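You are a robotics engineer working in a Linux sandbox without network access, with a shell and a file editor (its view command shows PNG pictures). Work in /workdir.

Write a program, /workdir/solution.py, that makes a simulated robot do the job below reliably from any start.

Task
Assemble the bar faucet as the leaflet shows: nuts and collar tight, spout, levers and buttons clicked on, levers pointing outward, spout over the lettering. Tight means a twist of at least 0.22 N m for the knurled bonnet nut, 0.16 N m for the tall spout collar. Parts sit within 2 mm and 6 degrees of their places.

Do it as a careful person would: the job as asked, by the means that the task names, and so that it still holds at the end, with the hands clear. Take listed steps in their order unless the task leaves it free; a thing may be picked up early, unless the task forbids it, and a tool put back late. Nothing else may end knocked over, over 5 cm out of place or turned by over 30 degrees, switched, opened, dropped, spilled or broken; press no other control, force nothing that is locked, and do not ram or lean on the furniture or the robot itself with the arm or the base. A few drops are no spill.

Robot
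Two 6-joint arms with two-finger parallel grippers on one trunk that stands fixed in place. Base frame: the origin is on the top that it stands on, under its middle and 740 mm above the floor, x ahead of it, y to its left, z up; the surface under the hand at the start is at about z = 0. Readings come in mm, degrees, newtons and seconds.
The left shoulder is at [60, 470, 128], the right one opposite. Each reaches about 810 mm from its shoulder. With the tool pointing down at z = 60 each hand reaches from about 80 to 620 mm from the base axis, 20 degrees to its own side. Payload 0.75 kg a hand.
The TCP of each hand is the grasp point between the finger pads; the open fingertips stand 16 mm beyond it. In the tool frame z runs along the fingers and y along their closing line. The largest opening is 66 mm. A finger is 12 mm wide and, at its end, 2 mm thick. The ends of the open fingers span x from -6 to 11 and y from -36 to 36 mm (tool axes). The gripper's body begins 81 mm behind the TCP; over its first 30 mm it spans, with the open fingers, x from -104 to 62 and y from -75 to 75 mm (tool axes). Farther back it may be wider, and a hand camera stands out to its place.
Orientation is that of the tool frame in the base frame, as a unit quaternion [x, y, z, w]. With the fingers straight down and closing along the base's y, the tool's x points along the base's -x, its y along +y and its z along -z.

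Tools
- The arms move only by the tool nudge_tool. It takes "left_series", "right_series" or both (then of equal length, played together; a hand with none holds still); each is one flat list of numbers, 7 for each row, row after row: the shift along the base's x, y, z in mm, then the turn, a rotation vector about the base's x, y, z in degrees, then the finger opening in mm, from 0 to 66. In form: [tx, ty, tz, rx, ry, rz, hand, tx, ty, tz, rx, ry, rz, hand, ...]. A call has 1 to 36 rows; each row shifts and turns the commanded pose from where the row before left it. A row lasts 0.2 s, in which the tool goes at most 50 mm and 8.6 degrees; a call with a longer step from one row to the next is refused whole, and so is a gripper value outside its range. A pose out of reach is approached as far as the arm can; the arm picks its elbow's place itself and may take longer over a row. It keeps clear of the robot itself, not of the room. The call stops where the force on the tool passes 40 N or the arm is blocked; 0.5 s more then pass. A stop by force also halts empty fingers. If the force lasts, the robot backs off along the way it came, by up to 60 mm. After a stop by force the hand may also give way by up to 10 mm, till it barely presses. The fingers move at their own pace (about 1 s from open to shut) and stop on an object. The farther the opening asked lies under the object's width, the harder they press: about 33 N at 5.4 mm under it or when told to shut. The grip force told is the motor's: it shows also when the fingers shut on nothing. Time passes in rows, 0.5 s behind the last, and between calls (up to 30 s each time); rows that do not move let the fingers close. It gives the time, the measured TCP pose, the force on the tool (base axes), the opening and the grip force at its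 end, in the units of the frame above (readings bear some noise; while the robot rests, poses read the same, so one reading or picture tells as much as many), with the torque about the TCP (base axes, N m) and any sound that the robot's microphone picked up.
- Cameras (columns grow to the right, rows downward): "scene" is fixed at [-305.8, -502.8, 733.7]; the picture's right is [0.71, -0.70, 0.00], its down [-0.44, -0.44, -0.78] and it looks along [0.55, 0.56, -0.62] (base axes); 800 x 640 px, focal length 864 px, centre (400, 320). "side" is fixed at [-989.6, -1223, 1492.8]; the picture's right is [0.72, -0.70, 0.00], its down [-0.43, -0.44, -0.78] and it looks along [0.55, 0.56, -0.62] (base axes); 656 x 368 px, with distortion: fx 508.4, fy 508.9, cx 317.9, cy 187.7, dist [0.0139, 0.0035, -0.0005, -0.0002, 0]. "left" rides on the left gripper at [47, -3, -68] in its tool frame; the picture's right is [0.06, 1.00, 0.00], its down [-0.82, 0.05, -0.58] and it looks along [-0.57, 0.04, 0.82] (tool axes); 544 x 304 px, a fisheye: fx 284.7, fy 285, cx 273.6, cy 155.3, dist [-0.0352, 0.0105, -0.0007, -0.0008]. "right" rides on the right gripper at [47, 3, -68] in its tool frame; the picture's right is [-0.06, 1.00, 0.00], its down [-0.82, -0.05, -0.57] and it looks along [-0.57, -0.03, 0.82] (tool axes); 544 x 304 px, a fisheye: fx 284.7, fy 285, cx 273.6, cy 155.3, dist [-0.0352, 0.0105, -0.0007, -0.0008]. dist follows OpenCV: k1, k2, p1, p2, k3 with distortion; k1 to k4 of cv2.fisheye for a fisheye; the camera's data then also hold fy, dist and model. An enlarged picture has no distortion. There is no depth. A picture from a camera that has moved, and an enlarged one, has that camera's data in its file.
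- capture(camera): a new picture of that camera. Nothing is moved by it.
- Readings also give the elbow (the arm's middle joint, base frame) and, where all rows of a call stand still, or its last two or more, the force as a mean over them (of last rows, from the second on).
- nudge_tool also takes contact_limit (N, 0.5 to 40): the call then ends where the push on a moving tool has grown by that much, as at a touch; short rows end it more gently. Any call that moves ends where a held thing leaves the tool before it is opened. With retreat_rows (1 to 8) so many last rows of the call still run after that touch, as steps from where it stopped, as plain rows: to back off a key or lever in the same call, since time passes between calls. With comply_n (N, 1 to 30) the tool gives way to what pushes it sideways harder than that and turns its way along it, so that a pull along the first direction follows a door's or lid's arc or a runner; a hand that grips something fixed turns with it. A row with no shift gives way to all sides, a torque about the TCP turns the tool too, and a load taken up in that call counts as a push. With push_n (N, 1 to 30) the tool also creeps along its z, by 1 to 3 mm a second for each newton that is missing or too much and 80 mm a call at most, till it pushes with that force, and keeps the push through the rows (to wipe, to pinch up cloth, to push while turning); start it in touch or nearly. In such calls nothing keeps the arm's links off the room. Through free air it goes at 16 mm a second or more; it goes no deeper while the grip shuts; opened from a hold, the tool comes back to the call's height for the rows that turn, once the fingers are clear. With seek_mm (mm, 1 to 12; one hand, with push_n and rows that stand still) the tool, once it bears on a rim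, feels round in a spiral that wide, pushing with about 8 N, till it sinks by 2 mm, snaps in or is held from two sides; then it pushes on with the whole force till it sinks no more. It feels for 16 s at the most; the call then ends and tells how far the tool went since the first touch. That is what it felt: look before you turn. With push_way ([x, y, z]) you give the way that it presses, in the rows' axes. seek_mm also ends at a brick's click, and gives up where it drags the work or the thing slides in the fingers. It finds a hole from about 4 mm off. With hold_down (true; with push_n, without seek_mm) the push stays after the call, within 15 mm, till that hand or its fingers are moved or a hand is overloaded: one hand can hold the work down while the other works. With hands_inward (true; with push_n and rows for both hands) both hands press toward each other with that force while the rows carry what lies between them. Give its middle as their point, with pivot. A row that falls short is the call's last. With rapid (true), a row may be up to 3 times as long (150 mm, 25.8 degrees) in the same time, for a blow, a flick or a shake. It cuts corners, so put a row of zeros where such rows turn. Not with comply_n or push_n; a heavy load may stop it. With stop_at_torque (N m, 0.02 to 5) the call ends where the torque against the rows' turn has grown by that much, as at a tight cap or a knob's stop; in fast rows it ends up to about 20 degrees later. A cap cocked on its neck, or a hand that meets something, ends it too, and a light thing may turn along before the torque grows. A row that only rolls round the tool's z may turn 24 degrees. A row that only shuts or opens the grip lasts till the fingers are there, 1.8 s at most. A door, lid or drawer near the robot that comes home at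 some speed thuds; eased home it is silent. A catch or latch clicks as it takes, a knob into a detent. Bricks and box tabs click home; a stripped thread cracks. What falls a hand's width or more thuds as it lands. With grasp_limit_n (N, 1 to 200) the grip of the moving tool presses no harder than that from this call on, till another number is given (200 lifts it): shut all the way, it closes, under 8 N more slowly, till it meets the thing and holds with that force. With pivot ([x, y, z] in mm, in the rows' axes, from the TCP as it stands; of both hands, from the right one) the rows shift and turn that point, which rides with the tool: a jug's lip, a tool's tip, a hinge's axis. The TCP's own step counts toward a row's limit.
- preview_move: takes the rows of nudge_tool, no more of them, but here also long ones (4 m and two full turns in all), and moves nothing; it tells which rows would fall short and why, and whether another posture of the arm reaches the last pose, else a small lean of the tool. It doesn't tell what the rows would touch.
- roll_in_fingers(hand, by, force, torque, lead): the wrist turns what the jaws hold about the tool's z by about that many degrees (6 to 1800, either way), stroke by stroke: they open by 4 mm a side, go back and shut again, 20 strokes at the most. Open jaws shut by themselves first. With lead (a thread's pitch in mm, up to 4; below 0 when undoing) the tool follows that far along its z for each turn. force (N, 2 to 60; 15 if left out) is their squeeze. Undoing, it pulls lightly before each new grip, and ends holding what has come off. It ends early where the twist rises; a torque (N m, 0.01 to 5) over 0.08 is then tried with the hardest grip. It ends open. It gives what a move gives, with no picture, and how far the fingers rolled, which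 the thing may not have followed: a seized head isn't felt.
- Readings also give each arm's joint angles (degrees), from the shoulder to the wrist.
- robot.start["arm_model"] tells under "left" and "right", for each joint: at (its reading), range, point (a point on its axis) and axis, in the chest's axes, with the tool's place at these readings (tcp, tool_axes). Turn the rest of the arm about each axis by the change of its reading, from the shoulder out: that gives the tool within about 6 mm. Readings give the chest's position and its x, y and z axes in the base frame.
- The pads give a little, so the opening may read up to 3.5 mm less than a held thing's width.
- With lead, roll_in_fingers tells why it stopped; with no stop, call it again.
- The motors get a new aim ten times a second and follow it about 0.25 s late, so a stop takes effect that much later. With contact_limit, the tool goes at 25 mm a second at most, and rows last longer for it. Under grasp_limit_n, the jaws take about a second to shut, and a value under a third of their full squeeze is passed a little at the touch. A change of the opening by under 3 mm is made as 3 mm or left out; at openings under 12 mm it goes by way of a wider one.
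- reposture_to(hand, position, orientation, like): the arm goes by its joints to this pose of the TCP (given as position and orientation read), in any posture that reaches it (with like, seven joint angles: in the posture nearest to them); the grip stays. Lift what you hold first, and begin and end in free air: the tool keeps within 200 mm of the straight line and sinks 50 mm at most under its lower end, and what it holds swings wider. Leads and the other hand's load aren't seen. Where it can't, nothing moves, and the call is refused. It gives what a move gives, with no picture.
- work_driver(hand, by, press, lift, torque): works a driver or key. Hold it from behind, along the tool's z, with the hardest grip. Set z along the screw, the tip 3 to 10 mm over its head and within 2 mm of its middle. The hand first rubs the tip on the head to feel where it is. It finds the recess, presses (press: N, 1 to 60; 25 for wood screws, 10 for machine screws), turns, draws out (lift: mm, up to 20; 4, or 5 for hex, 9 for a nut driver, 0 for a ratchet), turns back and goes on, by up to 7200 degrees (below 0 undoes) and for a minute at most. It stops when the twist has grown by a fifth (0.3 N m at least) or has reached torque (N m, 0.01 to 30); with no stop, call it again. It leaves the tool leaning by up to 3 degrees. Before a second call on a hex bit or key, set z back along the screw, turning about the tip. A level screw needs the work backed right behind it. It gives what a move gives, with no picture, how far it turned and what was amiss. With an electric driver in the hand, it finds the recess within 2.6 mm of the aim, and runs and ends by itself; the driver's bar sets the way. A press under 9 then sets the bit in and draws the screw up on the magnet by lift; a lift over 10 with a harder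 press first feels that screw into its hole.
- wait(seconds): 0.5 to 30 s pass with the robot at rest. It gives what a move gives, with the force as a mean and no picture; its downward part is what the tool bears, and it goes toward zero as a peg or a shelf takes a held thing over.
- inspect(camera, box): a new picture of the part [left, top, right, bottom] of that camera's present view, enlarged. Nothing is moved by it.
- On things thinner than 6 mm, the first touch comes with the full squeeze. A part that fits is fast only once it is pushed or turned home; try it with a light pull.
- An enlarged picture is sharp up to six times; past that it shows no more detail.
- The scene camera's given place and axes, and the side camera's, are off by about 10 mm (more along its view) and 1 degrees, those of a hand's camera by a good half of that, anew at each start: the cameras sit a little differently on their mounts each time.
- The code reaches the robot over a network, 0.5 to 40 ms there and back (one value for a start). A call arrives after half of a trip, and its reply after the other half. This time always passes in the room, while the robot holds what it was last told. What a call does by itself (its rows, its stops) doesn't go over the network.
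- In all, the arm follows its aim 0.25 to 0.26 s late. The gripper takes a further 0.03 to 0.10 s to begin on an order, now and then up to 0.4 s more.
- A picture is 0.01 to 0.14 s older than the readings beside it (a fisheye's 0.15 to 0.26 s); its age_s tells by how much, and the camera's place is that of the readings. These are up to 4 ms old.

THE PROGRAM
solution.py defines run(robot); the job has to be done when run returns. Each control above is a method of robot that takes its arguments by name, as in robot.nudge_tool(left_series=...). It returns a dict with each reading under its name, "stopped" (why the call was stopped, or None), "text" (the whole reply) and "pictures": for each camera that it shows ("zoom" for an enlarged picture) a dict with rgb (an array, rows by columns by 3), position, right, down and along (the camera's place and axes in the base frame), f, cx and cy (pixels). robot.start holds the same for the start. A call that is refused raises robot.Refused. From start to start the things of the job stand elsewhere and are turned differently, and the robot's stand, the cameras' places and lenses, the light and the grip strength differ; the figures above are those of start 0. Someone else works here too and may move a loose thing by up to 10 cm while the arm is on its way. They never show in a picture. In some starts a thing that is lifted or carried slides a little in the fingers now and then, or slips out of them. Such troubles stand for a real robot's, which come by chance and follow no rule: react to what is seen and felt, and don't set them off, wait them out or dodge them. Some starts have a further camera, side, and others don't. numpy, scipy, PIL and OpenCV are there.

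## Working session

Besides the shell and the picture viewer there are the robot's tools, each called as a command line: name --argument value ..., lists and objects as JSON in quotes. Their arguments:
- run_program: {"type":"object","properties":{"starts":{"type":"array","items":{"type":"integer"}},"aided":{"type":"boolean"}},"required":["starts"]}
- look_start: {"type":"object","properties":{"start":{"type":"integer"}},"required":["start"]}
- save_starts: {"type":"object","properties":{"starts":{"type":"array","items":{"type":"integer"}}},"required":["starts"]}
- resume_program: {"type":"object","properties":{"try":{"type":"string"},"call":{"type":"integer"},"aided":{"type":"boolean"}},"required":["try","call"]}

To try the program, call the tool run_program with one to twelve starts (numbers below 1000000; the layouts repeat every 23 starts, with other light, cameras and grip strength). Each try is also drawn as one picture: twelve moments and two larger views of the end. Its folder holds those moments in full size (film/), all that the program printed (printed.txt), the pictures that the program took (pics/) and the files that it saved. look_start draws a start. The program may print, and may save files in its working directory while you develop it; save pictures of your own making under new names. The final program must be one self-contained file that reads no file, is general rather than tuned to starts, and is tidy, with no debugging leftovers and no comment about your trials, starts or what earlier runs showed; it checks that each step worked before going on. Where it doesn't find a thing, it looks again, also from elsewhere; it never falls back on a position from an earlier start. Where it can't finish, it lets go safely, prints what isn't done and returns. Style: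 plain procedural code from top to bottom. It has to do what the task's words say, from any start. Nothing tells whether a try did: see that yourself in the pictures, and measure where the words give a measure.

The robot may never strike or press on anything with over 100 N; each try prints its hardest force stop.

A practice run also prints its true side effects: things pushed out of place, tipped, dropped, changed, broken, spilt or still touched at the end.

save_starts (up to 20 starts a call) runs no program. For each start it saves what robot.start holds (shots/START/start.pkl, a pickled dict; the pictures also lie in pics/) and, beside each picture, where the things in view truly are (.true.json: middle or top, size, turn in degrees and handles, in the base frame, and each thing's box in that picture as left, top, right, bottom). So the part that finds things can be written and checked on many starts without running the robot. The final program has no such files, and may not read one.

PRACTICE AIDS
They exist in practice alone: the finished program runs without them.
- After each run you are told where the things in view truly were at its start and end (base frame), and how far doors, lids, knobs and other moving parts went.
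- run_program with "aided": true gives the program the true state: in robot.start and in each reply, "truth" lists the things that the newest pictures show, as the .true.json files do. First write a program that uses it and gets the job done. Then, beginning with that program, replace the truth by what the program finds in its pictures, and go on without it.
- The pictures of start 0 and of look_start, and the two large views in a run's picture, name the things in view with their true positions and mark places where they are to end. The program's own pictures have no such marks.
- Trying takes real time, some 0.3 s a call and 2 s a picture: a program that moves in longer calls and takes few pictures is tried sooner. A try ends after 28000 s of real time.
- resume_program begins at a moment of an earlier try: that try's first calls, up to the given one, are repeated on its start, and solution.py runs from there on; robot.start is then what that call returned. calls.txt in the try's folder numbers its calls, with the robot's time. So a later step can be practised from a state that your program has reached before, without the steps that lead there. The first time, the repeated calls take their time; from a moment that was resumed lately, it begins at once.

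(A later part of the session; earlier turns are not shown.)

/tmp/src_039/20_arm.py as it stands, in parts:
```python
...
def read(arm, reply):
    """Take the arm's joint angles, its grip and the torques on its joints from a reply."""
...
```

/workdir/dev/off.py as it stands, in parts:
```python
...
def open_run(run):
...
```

```bash
cd /workdir && cat src/65_survey.py; cat dev/harness.py; cat mk lg; cat dev/fm.py
```

```text
# ---------------------------------------------------------------- surveying the table

BOARD_TOP = 10.0
BOARD_HALF = np.array([125.0, 110.0])
LEAFLET_HALF = np.array([20.0, 210.0])
LEAFLET_LEAN = 0.47
# The block that holds the spout: its place on the board, its half width and its top.
HOLDER = np.array([85.0, 70.0])
HOLDER_HALF = np.array([22.0, 22.0])
HOLDER_TOP = 54.0
HOLDER_TO_WALL = 942.0
BASE_PLATE_HALF = np.array([98.0, 41.0])
# Radius, first and last bearing of a sweep, and the hand's yaw against the bearing.
SWEEPS = [(360, 10, -80, -90), (400, -2, -90, 90), (320, 4, -86, -60)]
# The merit above which a reading of a part is not doubted.
SURE = 2.2
POST = make_model([ring(55, 60)], [post(55, 0, 120)])
ARM_BASE = make_model([ring(75, 90), ring(96, 12, count=100)], [post(75, 20, 90)])


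def sweep_poses(arm, variant):
    """Tool poses along an arc around the arm's base from which its camera sees all that the arm can reach."""
    radius, first, last, yaw = SWEEPS[variant % len(SWEEPS)]
    return [pose((*(arm.pivots[0] + radius * about("z", bearing)[:, 0])[:2], 255), about("z", bearing + yaw * arm.outward) @ DOWN)
            for bearing in np.linspace(first, last, 8) * arm.outward]


def mosaic(views, height):
    """The pictures laid out on one level plane, as colours relative to the table's."""
    total, weights = 0, 1e-3
    for view in views:
        image, seen = top_view(view, height)
        weight = (seen * np.exp(-((CELLS - view.pose[:2, 3]) ** 2).sum(2) / 170 ** 2))[..., None]
        total, weights = total + weight * (image - view.arm.table), weights + weight
    return total / weights


def rectangle(half, step=6.0):
    corners = np.c_[half * [[1, 1], [-1, 1], [-1, -1], [1, -1], [1, 1]], np.zeros(5)]
    return np.vstack([line(first, second, int(np.linalg.norm(second - first) / step)) for first, second in zip(corners, corners[1:])])


def table_colour(views):
    colours = []
    for view in views:
        image, seen = top_view(view, 0)
        colours.append(image[seen & (np.linalg.norm(CELLS - view.pose[:2, 3], axis=2) < 220)])
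    colours = np.vstack(colours)
    return np.median(colours[colours[:, 1] < np.percentile(colours[:, 1], 60)], 0)


def map_furnishings(job, views):
    """Find the leaflet and the two boards; gives the boards."""
    image = mosaic(views, 0)
    foot = best_rectangle(np.clip(image[..., 2] - image[..., 0], 0, 0.3) * (image[..., 2] > 0.2), LEAFLET_HALF, 14, range(-30, 31))
    job.leaflet = foot @ pose((-LEAFLET_HALF[0], 0, 0))
    lightness = np.clip(mosaic(views, BOARD_TOP)[..., 1], 0, 0.35) * on_open_table(job, np.insert(CELLS, 2, 0, 2))
    boards = []
    for side in (1, -1):
        guess = best_rectangle(lightness * (side * (CELLS[..., 1] - job.body[1, 3]) > 100), BOARD_HALF, 12, range(-90, 90, 2))
        guess = raised(guess, BOARD_TOP)
        found = refine(views, make_model([rectangle(BOARD_HALF)]), guess, guess, spread(2, 0.01, 0.01, 1))
        if found and found.score > 0.25:
            boards.append(Record(pose=found.pose, half=BOARD_HALF))
    face = [(LEAFLET_LEAN * z, y, z) for y in range(-214, 215, 8) for z in range(0, 275, 8)]
    feet = [pose(arm.pivots[0] * [1, 1, 0]) for arm in job.arms]
    job.fixtures = [apply(job.leaflet, face), surface(POST, pose())] + [surface(ARM_BASE, frame) for frame in feet]
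    job.slabs = boards + [Record(pose=raised(frame, BOARD_TOP) @ pose(rotation=about("z", yaw)), half=BASE_PLATE_HALF)
                          for frame in feet for yaw in range(0, 180, 45)]
    return boards


def on_open_table(job, places):
    """Which places are clear of the leaflet, the post, the arms' bases and the table's ends."""
    depth, side = np.moveaxis(apply(inverse(job.leaflet), places)[..., :2], -1, 0)
    result = ((depth < -3) | (abs(side) > 215)) & (np.hypot(places[..., 0], places[..., 1]) > 65)
    result &= abs(places[..., 1]) < 550
    for arm in job.arms:
        result &= np.linalg.norm(places[..., :2] - arm.pivots[0][:2], axis=-1) > 100
    return result


def find_spout(job, views, boards):
    """Look for the spout in its holder, which stands near a corner of one of the boards."""
    for yaw in (0, 40, -40, 80, -80, 120, -120, 180):
        fits = []
        for board, corner in product(boards, product((1, -1), repeat=2)):
            holder = board.pose @ pose((*HOLDER * corner, HOLDER_TOP - BOARD_TOP))
            guess = pose(holder[:3, 3], about("z", yaw))
            near = sorted(views, key=lambda view: len(edges_in_picture(view, MODELS["spout"], guess)[0]))[-3:]
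            found = fit(near, MODELS["spout"], guess, spread(2.5, 1, 3, 12))
            if found and found.count > 100:
                fits.append((found.score, found.pose, holder))
        score, frame, holder = max(fits, key=lambda found: found[0], default=(0, None, None))
        if score > 0.25:
            job.slabs.append(Record(pose=holder, half=HOLDER_HALF))
            job.loose.append(make_part("spout", frame, merit=np.inf))
            job.wall = np.clip(holder[1, 3] + HOLDER_TO_WALL, NEAREST_WALL, SIDE_LIMIT)
            return


def busy_places(job, view):
    """Places where a picture shows edges in all directions that nothing known accounts for, busiest first."""
    known = apply(inverse(view.pose), obstacles(job).data)
    known = known[known[:, 2] > 30]
    mask = cv2.dilate(view.mask, np.ones((5, 5)))
    for pixel, distance in zip(to_pixels(view, known), np.linalg.norm(known, axis=1)):
        cv2.circle(mask, (int(pixel[0]), int(pixel[1])), int(5 * view.focal[0] / distance), 255, -1)
    image, seen = top_view(Record(**{**vars(view), "mask": mask}), 18)
    seen = cv2.erode(np.uint8(seen & (np.linalg.norm(CELLS - view.pose[:2, 3], axis=2) < 0.8 * view.pose[2, 3])), np.ones((3, 3)))
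    across, down = (cv2.Sobel(image, -1, order, 1 - order) * seen[..., None] for order in (1, 0))
    strength = np.sqrt((across ** 2 + down ** 2).sum(2))
    weight = np.clip(strength - 0.35, 0, 0.8) / (strength ** 2 + 1e-6)
    first, second, mixed = (cv2.GaussianBlur((one * other).sum(2) * weight, (0, 0), 4)
                            for one, other in ((across, across), (down, down), (across, down)))
    busy = (first + second) / 2 - np.hypot((first - second) / 2, mixed)
    peaks = (busy == cv2.dilate(busy, np.ones((15, 15)))) & (busy > 0.1)
    places = np.insert(CELLS[peaks][np.argsort(-busy[peaks])], 2, 18, 1)
    return places[on_open_table(job, places)]


def tint_shares(view, points):
    """The shares of some points that a picture shows as black, brass, red and blue."""
    red, green, blue = (sample(view.image, project(view, points)) - view.arm.table).T
    redder, bluer = red - green, blue - green
    return {"black": np.mean((green < -0.3) & (bluer - redder > 0.2)), "brass": np.mean((bluer < -0.18) & (redder - bluer > 0.36)),
            "red": np.mean((redder > 0) & (redder + bluer > 0.2)), "blue": np.mean(bluer - redder > 0.85)}


def downhill(job, place, reach):
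    """The way in which the floor steps down around a place; zero where it is level."""
    ways = ring(1, 0, count=24)[:, :3]
    heights = floor_at(job, place + ways * reach)
    return unit((heights.mean() - heights) @ ways)


def settled(job, kind_name, frame, eye):
    """The pose, moved along the line of sight until the part rests on the floor."""
    for _ in range(2):
        points = apply(frame, SKINS[kind_name])
        sight = frame[:3, 3] - eye
        frame = pose(sight / sight[2] * (floor_at(job, points) - points[:, 2]).max()) @ frame
    return frame


def resting_ways(job, kind_name, place):
    """The rotations in which a part may have come to rest: on one of its faces, or leaning on a step."""
    spec = KINDS[kind_name]
    slope = np.cross(UP, downhill(job, place, spec.reach + 6))
    leans = [(0, roll) for roll in spec.rests] + [(lean, spec.rests[0]) for lean in spec.leans if slope.any()]
    return [turn(slope * lean * DEGREE) @ about("z", yaw) @ about("y", spec.droop * bool(roll % 180)) @ about("x", roll)
            for lean, roll in leans for yaw in (range(0, 360, spec.fineness) if roll % 180 or spec.yaws is not ANY_WAY else [0])]


def slide_into_place(view, kind_name, frame, reach):
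    """Slide a part's outline over the picture; gives how well it matches at best, and the pose for that."""
    points, pixels, normals, slopes = edges_in_picture(view, MODELS[kind_name], frame)
    if len(points) < 25:
        return -np.inf, frame
    some = np.linspace(0, len(points) - 1, 50).astype(int)
    scale = project(view, frame[:3, 3] + np.eye(3)[:2]) - project(view, frame[:3, 3])
    shifts = np.mgrid[-reach:reach:1.3, -reach:reach:1.3].reshape(2, -1).T
    nearness = closeness(view, np.float32(pixels[some]) + np.float32(shifts @ scale)[:, None], normals[some], abs(scale).max())
    return (nearness.max() - 0.3) * len(points) ** 0.5, pose((*shifts[nearness.argmax()], 0)) @ frame


def on_level_ground(job, part):
    return not downhill(job, middle_of(part), KINDS[part.kind].reach + 4).any()


def toppled(kind_name, frame):
    return abs(angle_between(frame[:3, 2], UP) - KINDS[kind_name].rests[0]) > 60


def reading(view, kind_name, guess, covariance):
    """The part of this kind that a picture shows near a guess, if its edges and its colour bear that out."""
    spec, found = KINDS[kind_name], fit([view], MODELS[kind_name], guess, covariance)
    if found is None:
        return None
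    shares = tint_shares(view, apply(found.pose, spec.paint))
    tint = max(spec.tints or ("brass", "red", "blue"), key=shares.get)
    if (shares[tint] > spec.painted) != bool(spec.tints):
        return None
    merit = evidence(view, MODELS[kind_name], found.pose) - 0.5 * (180 in spec.rests and toppled(kind_name, found.pose))
    return make_part(kind_name, found.pose, tint if len(spec.tints) > 1 else None, merit)


def readings_as(job, view, place, kind_name):
    """The likeliest ways in which a picture shows a part of one kind at a place."""
    spec, eye = KINDS[kind_name], view.pose[:3, 3]
    around = tint_shares(view, place + np.insert(np.mgrid[-24:25:2, -24:25:2].reshape(2, -1).T, 2, 0, 1))
    if spec.tints and max(around[tint] for tint in spec.tints) < 0.012:
        return []
    guesses = [slide_into_place(view, kind_name, settled(job, kind_name, pose(place, rotation) @ pose(-np.array(anchor)), eye), 17)
               for rotation in resting_ways(job, kind_name, place) for anchor in spec.anchors]
    guesses.sort(key=lambda guess: -guess[0])
    readings = []
    for merit, guess in guesses[:3] + [guess for guess in guesses[3:] if not toppled(kind_name, guess[1])][:1]:
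        part = make_part(kind_name, settled(job, kind_name, guess, eye))
        if merit > 0.5:
            doubt = spread(1.5, 1, 1 if abs(guess[2, 2]) > 0.99 else 3, 5) if on_level_ground(job, part) else spread(2, 4, 7, 5)
            readings.append(reading(view, kind_name, part.pose, doubt))
    return readings


def identify(job, view, place, expected=None):
    """The part that a picture shows at a place, or None. The spout is looked for only when it is missing."""
    names = [name for name in KINDS if name != "spout" or not any(part.kind == name for part in job.loose)]
    readings = [found for name in names for found in readings_as(job, view, place, name)]
    again = expected and reading(view, expected.kind, expected.pose, spread(3, 1.5, 2, 4))
    best = max(filter(None, [again, *readings]), key=lambda found: found.merit, default=None)
    return best if best and best.merit > (1.4 if again and best.kind == again.kind else 1.7) else None


def forget(job, part):
    job.loose = [other for other in job.loose if other is not part]


def lose(job, part, complaint):
    """Strike off a part that is not where it was thought to be, so that it is looked for around there."""
    forget(job, part)
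    job.lost_at = middle_of(part)
    need(False, complaint)


def note(job, part):
    """Add a part to the loose ones, unless a surer reading already fills its place."""
    skin = cKDTree(apply(part.pose, SKINS[part.kind]))
    rivals = [other for other in job.loose if np.percentile(skin.query(apply(other.pose, SKINS[other.kind]))[0], 25) < 4]
    if all(other.merit < part.merit for other in rivals):
        for other in rivals:
            forget(job, other)
        job.loose.append(part)


def scan(arm):
    """Look more closely at whatever in the camera's view is not yet known, and note the parts among it."""
    job, view, tried = arm.job, look(arm), []
    for _ in range(12):
        places = [place for place in busy_places(job, view) if all(np.linalg.norm(place - other) > 16 for other in tried)]
        if not places:
            break
        tried.append(places[0])
        part = identify(job, look(arm, places[0], 60), places[0])
        if part:
            note(job, part)


def survey(job):
    """Go over the whole table twice: for the boards, the leaflet and the spout, and then for the other parts."""
    views = []
    for arm in job.arms:
        make_way_for(arm)
        arm.opening = WIDE_OPEN
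        for goal in sweep_poses(arm, job.surveys):
            travel(arm, goal)
            views.append(look(arm))
        arm.table = table_colour([view for view in views if view.arm is arm])
    job.loose = []
    find_spout(job, views, map_furnishings(job, views))
    for arm in job.arms[::-1]:
        make_way_for(arm)
        for goal in sweep_poses(arm, job.surveys)[::-1]:
            travel(arm, goal)
            scan(arm)
    job.surveys += 1


def alike(things, like):
    return [thing for thing in things if (thing.kind, thing.colour) == (like.kind, like.colour)]


def candidates(job, spot):
    """The loose parts that would do for a spot, the surest and nearest first."""
    side = apply(job.body, (0, 4 * spot.y, 0))
    return sorted(alike(job.loose, spot), key=lambda part: (part.merit < SURE, np.linalg.norm(middle_of(part) - side)))


def wanted(job, like):
    """How many parts of this kind and colour are still to be mounted."""
    return sum(not spot.on for spot in alike(job.steps, like))


def weed(job):
    """Drop the doubtful readings of parts that the kit does not hold that many of."""
    for part in sorted(job.loose, key=lambda part: part.merit):
        if part.merit < SURE + 0.3 and len(alike(job.loose, part)) > wanted(job, part):
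            forget(job, part)


def look_around(job, place, yaw):
    arm = nearest_arm(job, place)
    make_way_for(arm)
    arm.opening = WIDE_OPEN
    travel(arm, viewpoint(arm, place * [1, 1, 0] + 36 * UP, 255, yaw))
    scan(arm)


def find(job, spot):
    """The parts for a spot; a missing one is looked for around where it was lost, then all over the table."""
    lost_at, job.lost_at = job.lost_at, None
    for yaw in RANDOM.uniform(-45, 45) + np.array([0, 120, -120, 60, -60]):
        if lost_at is not None and sum(part.merit > SURE for part in candidates(job, spot)) < wanted(job, spot):
            look_around(job, lost_at, yaw)
    if not candidates(job, spot):
        survey(job)
    weed(job)
    need(candidates(job, spot), f"no {spot.kind} is to be seen")
    return candidates(job, spot)

# ======== dev harness
import pickle, time as _time, os, traceback
LOG=Record(calls=0,views=0,pics=0,stack=[],t0=_time.time(),reply=None,out=open('log.txt','w'),rec=open('log.pkl','wb'),job=None,step='')
np.set_printoptions(precision=1,suppress=True,linewidth=200)
_plain=('left_','right_','time_s','chest','left joints','right joints','stops so')
def say(*a): print('#%d v%d'%(LOG.calls,LOG.views),' '*len(LOG.stack),*a,file=LOG.out,flush=True)
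def _rec(kind,**d): pickle.dump((kind,d),LOG.rec); LOG.rec.flush()
def _tag(): return LOG.step+':'+'/'.join(LOG.stack[-2:])
def _spy(robot):
    def wrap(name):
        f=getattr(robot,name)
        def g(**k):
            r=f(**k); LOG.calls+=1
            if name in('capture','inspect'): LOG.pics+=1
            elif name!='preview_move':
                LOG.reply=r
                odd=[l for l in r['text'].split('\n') if l and not l.startswith(_plain+('hardest press',))]
                if odd: say('!!',' | '.join(odd).replace('; the commanded pose is now the measured one','')[:200])
                _rec('move',call=LOG.calls,tag=_tag(),args={a:b for a,b in k.items()},reply={a:b for a,b in r.items() if a not in('pictures','text')})
            return r
        return g
    return Record(start=robot.start,Refused=robot.Refused,**{n:wrap(n) for n in('nudge_tool','capture','inspect','preview_move','roll_in_fingers','wait','reposture_to')})
_make_view=make_view
def make_view(arm,picture):
    v=_make_view(arm,picture); v.index=LOG.views; LOG.views+=1
    _rec('view',tag=_tag(),call=LOG.calls,n=LOG.pics,side=arm.side,width=arm.width,joints=arm.joints,offsets=arm.offsets,mount=arm.mount,shift=arm.shift,table=arm.table,body=arm.job.body,pic={k:x for k,x in picture.items() if k!='rgb'})
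    return v
_fit=fit
def _mname(model): return next((k for k,m in MODELS.items() if m is model),'BARE' if model is BARE_BODY else None)
def fit(views,model,guess,cov,*a,**k):
    t=_time.process_time(); f=_fit(views,model,guess,cov,*a,**k)
    _rec('fit',tag=_tag(),views=[v.index for v in views],model=_mname(model) or model,guess=guess,cov=cov,found=f,cpu=_time.process_time()-t)
    if LOG.stack and LOG.stack[-1] not in('identify','find_spout','examine','calibrate'):
        say('fit',_mname(model) or 'asm',f and '%.2f n%d moved %s'%(f.score,f.count,twist_between(guess,f.pose)/np.repeat([1,DEGREE],3)))
    return f
def _pose(P): return '%s tilt %.0f yaw %.0f'%(P[:3,3],angle_between(P[:3,2],UP),np.degrees(np.arctan2(P[1,0],P[0,0])))
def _brief(x):
    if isinstance(x,Record):
        if hasattr(x,'side'): return x.side
        if hasattr(x,'entry'): return '<%s %d>'%(x.kind,round(x.y/50))
        if hasattr(x,'kind'): return '(%s %s %s m%.1f)'%(x.colour or '',x.kind,_pose(x.pose),getattr(x,'merit',0))
        if hasattr(x,'opening'): return 'grip %s sl%d open %d'%(x.pose[:3,3],x.slant,x.opening)
        if hasattr(x,'grip'): return 'plan %s cost %.0f slant %.0f place %s'%(x.arm.side,getattr(x,'cost',-1),x.grip.slant,x.place is not None and _pose(x.place))
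        return ''
    if isinstance(x,np.ndarray): return _pose(x) if x.shape==(4,4) else str(x) if x.size<7 else ''
    if isinstance(x,(list,tuple)): return '['+' '.join(_brief(y) for y in x[:6])+']'
    return '%.1f'%x if isinstance(x,float) else str(x)
def _world(job): return dict(wall=job.wall,body=job.body,loose=[Record(**vars(p)) for p in job.loose],slabs=job.slabs,fixtures=job.fixtures,leaflet=getattr(job,'leaflet',None),steps=job.steps,
    arms=[{k:v for k,v in vars(a).items() if k not in('job','lens')} for a in job.arms])
def _trace(name,after=None,enter=True):
    f=globals().get(name)
    if f is None: return
    def g(*a,**k):
        if name=='carry_out': LOG.step='%s%d'%(a[1].kind[:4],round(a[1].y/50))
        if name in('set_up','carry_out'): LOG.job=a[0]
        if name in('carry_out','plan_for','recover','finish'): _rec('world',tag=_tag()+'>'+name,call=LOG.calls,**_world(a[0]))
        if enter: say(name,*map(_brief,a))
        LOG.stack.append(name); t=_time.process_time()
        try: r=f(*a,**k)
        finally: LOG.stack.pop()
        if after: say('->',name,after(r,*a),'cpu %.1f'%(_time.process_time()-t))
        return r
    globals()[name]=g
def _arm(arm): return 'w %.1f tq %s'%(arm.width,arm.torques)
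for _n in 'set_up carry_out fetch lift put_on_anew turn_straight set_down put_on bring_over leave_on check screw_down click_on take_again recover regain_body finish put_away free_hand stand_over clear_way'.split(): _trace(_n)
_res=lambda r,*a:_brief(r)
_trace('calibrate',_res); _trace('find_spout',lambda r,job,*a:_brief(job.loose)+' boards '+' '.join(_pose(s.pose) for s in a[1]))
_trace('survey',lambda r,job:''.join('\n      '+_brief(p) for p in sorted(job.loose,key=lambda p:p.kind)))
_trace('scan',enter=False); _trace('identify',lambda r,job,view,place,*a:'at %s %s'%(place[:2],_brief(r)),False)
_trace('examine',_res); _trace('plan_for',_res,False); _trace('find',lambda r,*a:len(r),False)
_trace('take_hold',lambda r,arm,*a:_arm(arm)); _trace('watch_spout',lambda r,arm:'%s %s z %s at %s'%(r,arm.held.in_hand[:3,3],arm.held.in_hand[:3,2]*10,_pose(held_at(arm))),False); _trace('sight_held',lambda r,arm:'%s %s z %s'%(r,arm.held.in_hand[:3,3],arm.held.in_hand[:3,2]*10),False)
_trace('sight_through_cover',lambda r,arm:_pose(arm.job.body),False); _trace('sight_part',enter=False); _trace('sight_body',lambda r,arm:_pose(arm.job.body),False)
_trace('bring_over',lambda r,arm,spot:_pose(held_at(arm)),False)
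_trace('sink',lambda r,arm,*a:str(r)+' '+_pose(held_at(arm))+' '+_arm(arm),False)
_trace('stroke',lambda r,arm,spot:'%s turned %.0f'%(r,spot.turned),False); _trace('press_home',lambda r,arm,spot:'%s tip %s'%(spot.fast,apply(inverse(arm.job.body)@tool_pose(arm),FINGERTIP)),False)
_trace('check_part',_res,False); _trace('check_seal',_res,False)
_route=route
def route(arm,end):
    path=_route(arm,end); tree,hand=obstacles(arm.job),hand_balls(max(arm.width,arm.opening),arm.held)
    r=[min(clearance(arm,tree,j,hand)) for j in [arm.joints+arm.offsets]+path]
    if min(r)<min(r[0],r[-1],8)-3: say('tight route %.0f %.0f %.0f'%(r[0],min(r),r[-1]))
    return path
def succeeds(action,*arguments):
    try: action(*arguments)
    except Exception as trouble:
        say('TROUBLE',traceback.format_exc() if not isinstance(trouble,RuntimeError) else '%s @ %s'%(trouble,'/'.join(f.name for f in traceback.extract_tb(trouble.__traceback__) if f.name not in('g','need','succeeds'))))
        print('#%d %s: %s'%(LOG.calls,LOG.step,repr(trouble) if not isinstance(trouble,RuntimeError) else trouble)); LOG.troubles=getattr(LOG,'troubles',0)+1
        if LOG.troubles>globals().get('MAX_TROUBLES',14): raise KeyboardInterrupt
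        return False
    return True
_run=run
def run(robot):
    _rec('start',start=robot.start)
    try: (globals().get('experiment') or _run)(_spy(robot))
    except (Exception,KeyboardInterrupt): print(traceback.format_exc()[-300:])
    finally:
        if LOG.job: _rec('world',tag='end',call=LOG.calls,**_world(LOG.job))
        print('calls',LOG.calls,'pics',LOG.pics,'real %.0f'%(_time.time()-LOG.t0),'cpu %.0f'%_time.process_time())
#!/bin/bash
# ./mk [experiment file]: build solution.py with the dev harness
cd /workdir; cat src/*.py dev/harness.py $1 > solution.py; python -c "import ast;ast.parse(open('solution.py').read())"
#!/bin/bash
# ./lg run first last : the trace between two calls, without routine lines
awk -v a=$2 -v b=$3 '{n=substr($1,2)+0; if($1!~/^#/) n=last; last=n; if(n>=a&&n<=b) print}' /workdir/runs/$1/log.txt | grep -v -E "identify at.*None|-> find [0-9]| lift | fetch |bring_over (left|right)|leave_on|put_on" | sed -e 's/  */ /g; s/\[ /[/g; s/ cpu 0\.[0-9]//' | cut -c1-${4:-170}
exec(open('dev/off.py').read())
D=open_run(sys.argv[1]); s=sys.argv[4]
for m in D['move']:
    if int(sys.argv[2])<=m['call']<=int(sys.argv[3]):
        r=m['reply']; print(m['call'],m['tag'][-22:],np.array(r[s+'_position']),'F',np.array(r[s+'_ft_force']).round(0),'J',np.array(r[s+'_joint angles'])[JOINTS].round(0),r['stopped'] and r['stopped'][:30])
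```

```bash
cd /workdir && grep -l "pop" runs/*/log.txt; grep -h -o "heard[^|]*" runs/03[5-9]*/log.txt | sort | uniq -c | sort -rn | head -20; ./lg 037_start11 955 1000 200; python dev/fm.py 037_start11 965 986 right
```

```text
runs/035_start3/log.txt
runs/037_start11/log.txt
    139 heard: snap
      2 heard: pop
      1 heard: snap 
#955 v354 -> sight_held False [-9.4 0. 24.7] z [7.4 -0. -6.7]
#957 v355 fit asm 0.46 n284 moved [-0. -1. 0.4 0.3 0. -0. ]
#957 v355 -> sight_body [317.5 22.4 72.4] tilt 0 yaw 4
#959 v356 fit asm 0.55 n846 moved [1.2 1. 0.1 -0.1 -0.1 -0.1]
#961 v357 fit asm 0.50 n778 moved [1.2 1.9 -0.6 -0.1 -0.1 0.1]
#961 v357 fit spout 0.41 n409 moved [1. -3.9 -1.6 -4.5 -0.7 6.2]
#961 v357 fit spout 0.42 n409 moved [1.1 -3.9 -1.7 -4.5 -0.7 6.3]
#961 v357 -> watch_spout True [-13.2 0.8 22.8] z [7.9 -0.1 -6.1] at [-1.7 -1.2 81.7] tilt 5 yaw 6 cpu 2.6
#965 v358 fit asm 0.50 n776 moved [1. 2. -0.6 -0.1 -0.4 -0.1]
#967 v359 fit asm 0.55 n843 moved [1.4 1.5 -0.3 -0.2 -0. 0. ]
#967 v359 fit spout 0.47 n430 moved [-0.1 -0.4 -1.2 0. 0.7 -0.5]
#967 v359 -> watch_spout True [-14.4 0.7 23.2] z [7.9 -0. -6.1] at [-1.7 -1.8 79.9] tilt 0 yaw -1
#970 v359 -> bring_over [-1.6 -1.2 73. ] tilt 2 yaw -1 cpu 4.0
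#978 v359 -> sink True [1.2 -1.5 24.8] tilt 0 yaw -0 w 12.6 tq [-2.7 -1.7 0.4 0. -0.1 -0.1]
#979 v359 !! heard: snap
#980 v359 -> press_home True tip [1.4 2.4 42.5]
#982 v359 !! heard: pop
#982 v359 check <spout 0> right
#985 v360 fit asm 0.50 n797 moved [-1.5 1.3 -0.7 0. 0.1 0.1]
#985 v360 -> sight_body [316. 23.7 71.7] tilt 0 yaw 4
#986 v361 fit asm 0.55 n94 moved [-0.4 0. 0.2 0.2 -1.6 2.8]
#986 v361 -> check_part [-0.4 0. 27.6] tilt 2 yaw 3
#986 v361 finish 
#986 v361 free_hand left
#987 v361 free_hand right
966 bring_over/watch_spout [306.1   8.8 167.2] F [ 8. 10. -2.] J [ 53.  14.  98.  52.  37. 105.] None
968 :bring_over/bring_over [306.5   9.5 163. ] F [10. 12. -1.] J [ 53.  14.  99.  54.  35. 102.] None
969 :bring_over/bring_over [305.6   9.9 162.1] F [10. 11.  0.] J [ 53.  14.  99.  54.  35. 101.] None
970 :bring_over/bring_over [304.7   9.8 160.6] F [10. 12. -1.] J [ 53.  14. 100.  55.  34. 101.] None
971 spou0:put_on/sink [306.8   9.9 150. ] F [-10. -11.  -2.] J [ 52.  16.  98.  55.  36. 101.] None
972 spou0:put_on/sink [308.3  10.4 148. ] F [-3. -6.  6.] J [52. 16. 98. 55. 36. 99.] None
973 spou0:put_on/sink [308.   11.7 137.6] F [3. 1. 7.] J [52. 17. 99. 57. 36. 98.] None
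974 spou0:put_on/sink [308.2  12.  130.8] F [ 2. -3.  5.] J [52. 18. 99. 59. 35. 96.] None
975 spou0:put_on/sink [307.3  11.8 125.7] F [6. 0. 6.] J [ 52.  18. 100.  60.  34.  93.] None
976 spou0:put_on/sink [307.2  11.6 121.9] F [6. 2. 6.] J [ 52.  18. 101.  62.  34.  92.] None
977 spou0:put_on/sink [307.3  11.5 118.2] F [6. 1. 8.] J [ 52.  19. 101.  63.  34.  91.] None
978 spou0:put_on/sink [307.   10.6 113.9] F [ 1. -9.  2.] J [ 52.  19. 101.  62.  34.  92.] None
979 u0:leave_on/press_home [307.3   9.8 112.9] F [12. 14. 12.] J [ 53.  19. 101.  60.  33.  93.] None
980 u0:leave_on/press_home [307.6   9.9 112.5] F [ 3. -2.  4.] J [ 52.  19. 101.  61.  34.  92.] None
981 spou0:put_on/leave_on [301.6  12.8 113.1] F [ 2. -0.  5.] J [ 53.  19. 101.  62.  34.  92.] None
982 spou0:put_on/leave_on [296.9 -33.6 153.1] F [ 8. 12. -4.] J [ 49.   9. 107.  58.  39.  94.] None
983 spou0:carry_out/check [296.4 -34.4 153. ] F [ 7. 10. -2.] J [ 49.   9. 107.  58.  39.  94.] None
984 spou0:carry_out/check [247.6  -1.9 294.1] F [ -6. -20. -12.] J [ 70.  21.  50.  -4.  92. 127.] None
```

```bash
cd /workdir; ls runs/037_start11
```

```text
calls.txt
film
film.png
log.pkl
log.txt
pics
printed.txt
solution.py
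```

```bash
cd /workdir && grep -n -B14 -A8 "pop" runs/035_start3/log.txt | cut -c1-200; cat runs/037_start11/printed.txt | tail -30; ls runs/037_start11/film; grep -h "sink True" runs/03[6-9]*/log.txt | tail -3; for f in runs/03[5-9]*/log.txt; do echo $f $(grep -A12 "watch_spout True" $f | grep -E "sink|heard|press_home" | tail -4 | sed -e 's/tq.*//; s/#[0-9]* v[0-9]*//; s/  */ /g'); done
```

```text
856-#1080 v415    leave_on right <spout 0>
857-#1081 v415      !! heard: snap
858-#1082 v415     -> press_home True tip [-0.7  3.7 41.1] cpu 0.0
859-#1084 v415   check  <spout 0> right
860-#1087 v416     fit asm 0.44 n841 moved [-0.4 -0.2  0.2 -0.1  0.2 -0.2]
861-#1087 v416    -> sight_body [311.4   2.   71.8] tilt 0 yaw 0 cpu 0.3
862-#1088 v417     fit asm 0.48 n87 moved [  0.5  -0.2  -1.5  -0.2  -0.  -10.7]
863-#1088 v417    -> check_part [ 0.5 -0.2 25.9] tilt 0 yaw -11 cpu 0.2
864-#1088 v417   take_again  <spout 0> [ 0.5 -0.2 25.9] tilt 0 yaw -11
865-#1088 v417    take_hold right ( spout [312.    1.7  97.7] tilt 0 yaw -10 m4.0) [  2.9 -10.7  23.6] tilt 132 yaw 105
866-#1090 v418      fit spout 0.40 n201 moved [-0.4 -3.  -1.7  0.6  1.  -1.7]
867-#1094 v419      fit spout 0.42 n128 moved [ 0.3  3.6  1.2  0.9 -0.8  0.6]
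868-#1097 v419    -> take_hold w 12.9 tq [-0.7 -2.8  2.   0.2 -0.5  0.1] cpu 0.7
869-#1097 v419   turn_straight right <spout 0>
870:#1098 v419    !! heard: pop
871-#1099 v419    leave_on right <spout 0>
872-#1100 v419     -> press_home True tip [-1.4  2.1 41.2] cpu 0.0
873-#1101 v419     !! heard: snap
874-#1102 v419   check  <spout 0> right
875-#1104 v420     fit asm 0.53 n811 moved [ 0.   0.  -0.1  0.   0.1  0. ]
876-#1104 v420    -> sight_body [311.4   2.   71.7] tilt 0 yaw 0 cpu 0.1
877-#1105 v421     fit asm 0.49 n154 moved [ 0.5 -0.6 -1.5 -0.3 -0.4  0.1]
878-#1105 v421    -> check_part [ 0.5 -0.6 25.9] tilt 0 yaw 0 cpu 0.2
The faucet is assembled.
calls 989 pics 359 real 2489 cpu 250
00_0s.png
01_49s.png
02_96s.png
03_153s.png
04_224s.png
05_359s.png
06_507s.png
07_740s.png
08_865s.png
09_1064s.png
10_1250s.png
11_1491s.png
#988 v351    -> sink True [-0.  50.4 44.7] tilt 1 yaw 45 w 14.7 tq [ 0.2 -2.2 -2.   0.1  0.4 -0. ] cpu 0.0
#1038 v366    -> sink True [  0.8 -51.1  44.4] tilt 0 yaw 30 w 14.7 tq [ 0.3  3.  -1.6 -0.1  0.3  0. ] cpu 0.0
#1098 v385    -> sink True [-0.3 -0.7 27.9] tilt 0 yaw -0 w 12.9 tq [-0.5 -1.9 -1.8 -0.2  0.3 -0.1] cpu 0.0
runs/035_start1/log.txt -> sink False [ 0.6 1.3 60.7] tilt 1 yaw -1 w 12.8 -> sink False [ 0.5 1. 61.4] tilt 1 yaw 0 w 12.8 -> sink False [ 0.9 0.4 60.8] tilt 1 yaw -1 w 12.8 -> sink False [ 1. 0.7 60.9] tilt 1 yaw -0 w 12.8
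runs/035_start3/log.txt -> sink True [-0.6 0.8 29.3] tilt 0 yaw 0 w 12.9 !! heard: snap -> press_home True tip [-0.7 3.7 41.1] cpu 0.0
runs/035_start4/log.txt -> sink True [ 1. -0.7 28.1] tilt 0 yaw -0 w 12.9 !! heard: snap -> press_home True tip [-0. 4.5 41.3] cpu 0.0
runs/035_start6/log.txt -> sink False [ 1.7 1. 62.8] tilt 1 yaw -0 w 12.7 -> sink False [ 0.6 0.6 61.9] tilt 1 yaw -1 w 12.7 -> sink False [ 1.7 1. 62.6] tilt 1 yaw -0 w 12.7 -> sink False [ 1.1 0.4 61.3] tilt 1 yaw -0 w 12.7
runs/036_start1/log.txt -> sink True [ 0.5 -0.6 26.8] tilt 0 yaw -0 w 12.8 !! heard: snap -> press_home True tip [-0.4 1.6 41. ] cpu 0.0
runs/037_start10/log.txt -> sink True [ 0.6 -0.7 27.2] tilt 0 yaw 0 w 12.8 !! heard: snap -> press_home True tip [-0.2 4.3 41.2] cpu 0.0
runs/037_start11/log.txt -> sink True [ 1.2 -1.5 24.8] tilt 0 yaw -0 w 12.6 !! heard: snap -> press_home True tip [ 1.4 2.4 42.5] cpu 0.0 !! heard: pop
runs/037_start23/log.txt -> sink True [ 0.5 -0.5 28.6] tilt 0 yaw -0 w 13.0 !! heard: snap -> press_home True tip [ 0.7 3.6 40.4] cpu 0.0
runs/037_start24/log.txt -> sink True [-0.1 -0.4 28. ] tilt 0 yaw -0 w 12.9 !! heard: snap -> press_home True tip [ 0.1 3.3 41. ] cpu 0.0
runs/037_start25/log.txt
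runs/037_start26/log.txt -> sink False [ 0.4 -0.5 63. ] tilt 1 yaw -0 w 12.9 -> sink True [-0. -0.4 28. ] tilt 0 yaw -0 w 12.9 !! heard: snap -> press_home True tip [-0.3 4.1 38.4] cpu 0.0
runs/037_start27/log.txt -> sink True [ 0.1 -0.3 27.4] tilt 0 yaw 0 w 13.0 !! heard: snap -> press_home True tip [-0.2 3.6 43.5] cpu 0.0
runs/037_start28/log.txt
runs/037_start29/log.txt -> sink True [ 0.9 -0.5 29. ] tilt 0 yaw -0 w 12.9 !! heard: snap -> press_home True tip [-1.4 2.3 41.3] cpu 0.0
runs/037_start30/log.txt -> sink True [ 0.4 0. 27.3] tilt 0 yaw 0 w 12.8 !! heard: snap -> press_home True tip [-0. 3.5 42. ] cpu 0.0
runs/037_start8/log.txt -> sink True [ 0.3 -0.4 28.2] tilt 0 yaw -0 w 12.9 !! heard: snap -> press_home True tip [ 0.1 3.4 41. ] cpu 0.0
runs/037_start9/log.txt -> sink True [ 0.5 -0.5 27.1] tilt 0 yaw 0 w 12.9 !! heard: snap -> press_home True tip [ 0.6 4. 40.4] cpu 0.0
runs/038_start25/log.txt -> sink True [ 1. -0.3 26.9] tilt 0 yaw -0 w 12.8 !! heard: snap -> press_home True tip [ 0.3 2.2 42.4] cpu 0.0
runs/038_start50/log.txt -> sink True [-0.1 -0.2 27.6] tilt 0 yaw 0 w 13.0 !! heard: snap -> press_home True tip [-0.4 4.2 41.7] cpu 0.0
runs/039_start12/log.txt -> sink True [-0.1 -0.6 28.5] tilt 0 yaw -0 w 12.9 !! heard: snap -> press_home True tip [-1. 3.5 41.3] cpu 0.0
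runs/039_start13/log.txt -> sink True [ 0.4 -0.8 28.4] tilt 0 yaw -0 w 12.8 !! heard: snap -> press_home True tip [-0.7 3.7 39.7] cpu 0.0
runs/039_start14/log.txt -> sink True [ 0.9 -0.6 27.5] tilt 0 yaw -0 w 12.8 !! heard: snap -> press_home True tip [ 1. 3.7 41.4] cpu 0.0
runs/039_start15/log.txt -> sink True [ 0.1 -0.4 28.4] tilt 0 yaw -0 w 13.0 !! heard: snap -> press_home True tip [-0.4 4.3 40.9] cpu 0.0
runs/039_start16/log.txt -> sink True [ 0.5 -0.8 27.7] tilt 0 yaw -0 w 12.8 !! heard: snap -> press_home True tip [-0.6 2.3 41.2] cpu 0.0
runs/039_start17/log.txt -> sink True [ 0.3 -0.2 28.1] tilt 0 yaw 0 w 12.8 !! heard: snap -> press_home True tip [-1.5 6.1 47.6] cpu 0.0
runs/039_start18/log.txt -> sink True [ 0.8 -0.5 27.2] tilt 0 yaw -0 w 12.9 !! heard: snap -> press_home True tip [-0. 3.1 41.9] cpu 0.0
runs/039_start19/log.txt -> sink True [ 0.8 -0.8 28.3] tilt 0 yaw -0 w 12.7 !! heard: snap -> press_home True tip [-0.8 1.9 41.4] cpu 0.0
runs/039_start20/log.txt -> sink True [ 0.5 -0.3 27.9] tilt 0 yaw -0 w 12.8 !! heard: snap -> press_home True tip [-1.9 3.6 40.7] cpu 0.0
runs/039_start21/log.txt -> sink True [ 0.5 -0.5 27.8] tilt 0 yaw -0 w 13.0 !! heard: snap -> press_home True tip [ 0.1 3.2 43.4] cpu 0.0
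runs/039_start22/log.txt -> sink True [-0.3 -0.7 27.9] tilt 0 yaw -0 w 12.9 !! heard: snap -> press_home True tip [ 0.3 3.5 39.6] cpu 0.0
```

```bash
cd /workdir && cat dev/off.py | head -60; cat > dev/rel.py <<'EOF'
exec(open('dev/off.py').read())
import glob,collections
S=collections.defaultdict(list)
for d in sorted(glob.glob('runs/03[6-9]_start*')):
    D=open_run(d.split('/')[1]); M=D['move']
    for a,b in zip(M,M[1:]):
        if b['tag'].endswith('leave_on'):
            s='left' if 'left_series' in b['args'] else 'right'
            if b['reply'][s+'_width']>a['reply'][s+'_width']+8:
                sh=np.array(b['reply'][s+'_position'])-a['reply'][s+'_position']
                R=Rotation.from_quat(b['reply'][s+'_orientation']).as_matrix()
                S[b['tag'][:4]].append(abs(sh@R[:,1]))
    for m in M:
        if 'heard' in m['reply'] and 'first' not in S: S['first']=[0]; print({k:v for k,v in m['reply'].items() if not k.startswith(('left','right','chest'))})
for k,v in S.items(): print(k,len(v),np.sort(v)[::-1][:12],np.median(v))
EOF
python dev/rel.py
```

```text
import pickle,glob,sys,time,os
sys.path.insert(0,'dev')
from plot import *
exec(''.join(open(f).read() for f in sorted(glob.glob('src/*.py'))))
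np.set_printoptions(precision=2,suppress=True,linewidth=170)
def draw(v,model,frame,im=None,col=(0,255,0),sc=1,gamma=.75,all=False):
    if im is None: im=cv2.resize((255*(v.rgb[...,::-1]/255.)**gamma).astype(np.uint8),None,fx=sc,fy=sc,interpolation=cv2.INTER_CUBIC if sc>1 else cv2.INTER_AREA)
    if model is not None and frame is not None:
        px=project(v,visible_edges(v,model,frame)[:,:3]) if all else edges_in_picture(v,model,frame)[1]
        for u in (px+.5)*sc-.5:
            if abs(u).max()<4000: cv2.circle(im,(int(u[0]*16),int(u[1]*16)),12,col,-1,cv2.LINE_AA,4)
    return im
def text(im,t,y=12): cv2.putText(im,t,(3,y),0,0.42,(0,255,255),1,cv2.LINE_AA); return im
def open_run(run):
    d=glob.glob('runs/%s'%run)[0]; D=dict(view=[],fit=[],move=[],world=[],start=[],dir=d); f=open(d+'/log.pkl','rb')
    while True:
        try: k,x=pickle.load(f); D[k].append(x)
        except Exception: break
    D['start']=D['start'][-1]['start']; D['views']=D['view']; D['fits']=D['fit']
    for f in D['fits']:
        if isinstance(f['model'],str): f['name']=f['model']; f['model']=MODELS.get(f['model'],BARE_BODY)
    D['files']=sorted((p for p in glob.glob(d+'/pics/*.png') if not os.path.basename(p).startswith('000')),key=lambda p:int(os.path.basename(p).split('_')[0]))
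    job=D['job']=Record(robot=Record(start=D['start']),body=np.eye(4),snaps=0,surveys=1,wall=575.,tried_grips=[],lost_at=None,dropped_at=None); job.arms=[make_arm(job,s) for s in('left','right')]
    return D
def set_world(D,call):
    w=[w for w in D['world'] if w['call']<=call][-1] if any(w['call']<=call for w in D['world']) else D['world'][0]; job=D['job']
    for k in('body','slabs','fixtures','leaflet','steps'): setattr(job,k,w[k])
    job.loose=list(w['loose']); job.wall=w.get('wall',job.wall)
    for a,s in zip(job.arms,w['arms']): vars(a).update(s)
    return job
def get_view(D,i):
    e=D['views'][i]; a=D['job'].arms[e['side']=='right']
    for k in('joints','width','offsets','mount','table'): setattr(a,k,e[k])
    d=e['shift']-a.shift; a.shift=a.shift+d; a.pivots=a.pivots+d; a.home=pose(d)@a.home
    rgb=cv2.imread(D['files'][e['n']-1])[...,::-1].copy() if e['n'] else D['start']['pictures'][e['side']]['rgb']
    v=make_view(a,{**e['pic'],'rgb':rgb}); v.tag=e['tag']; v.index=i; v.body=e['body']; return v
def true_things(start):
    import json
    seen={}
    for f in glob.glob('/workdir/shots/%d/pics/*.true.json'%(start%23)):
        for t in json.load(open(f))['things']: seen[t['name'],tuple(t['centre'])]=t
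    return list(seen.values())
{'stopped': None, 'time_s': 1521.7, 'heard': 'snap'}
spou 25 [5.97 5.81 5.75 2.86 2.85 1.76 1.7  1.53 1.49 1.03 0.7  0.69] 0.5903414504420472
first 1 [0] 0.0
cove 24 [1.81 1.73 1.1  0.61 0.59 0.55 0.52 0.41 0.4  0.39 0.38 0.31] 0.3086005949743056
seal 72 [6.3  6.23 6.03 5.86 5.8  5.76 5.6  5.4  5.32 5.09 5.   4.9 ] 1.0549174409812934
cart 48 [3.87 2.19 1.99 1.79 1.78 1.31 1.08 1.07 0.96 0.72 0.69 0.67] 0.1841756170572402
nut1 24 [1.9  1.81 1.78 1.17 1.03 0.89 0.8  0.64 0.54 0.48 0.45 0.44] 0.34889780546894933
nut- 24 [1.98 1.34 1.29 1.19 1.02 0.88 0.88 0.87 0.78 0.71 0.66 0.49] 0.38717393344873396
coll 24 [2.34 1.95 1.89 1.74 1.53 1.47 1.37 0.94 0.78 0.71 0.69 0.56] 0.5400084651105987
leve 48 [2.4  2.14 2.11 2.03 2.   1.98 1.91 1.81 1.8  1.69 1.67 1.2 ] 0.4905514003231311
butt 48 [5.21 5.   4.4  4.31 3.59 3.58 3.48 3.21 2.73 2.49 2.25 1.51] 0.36350161999269426
```

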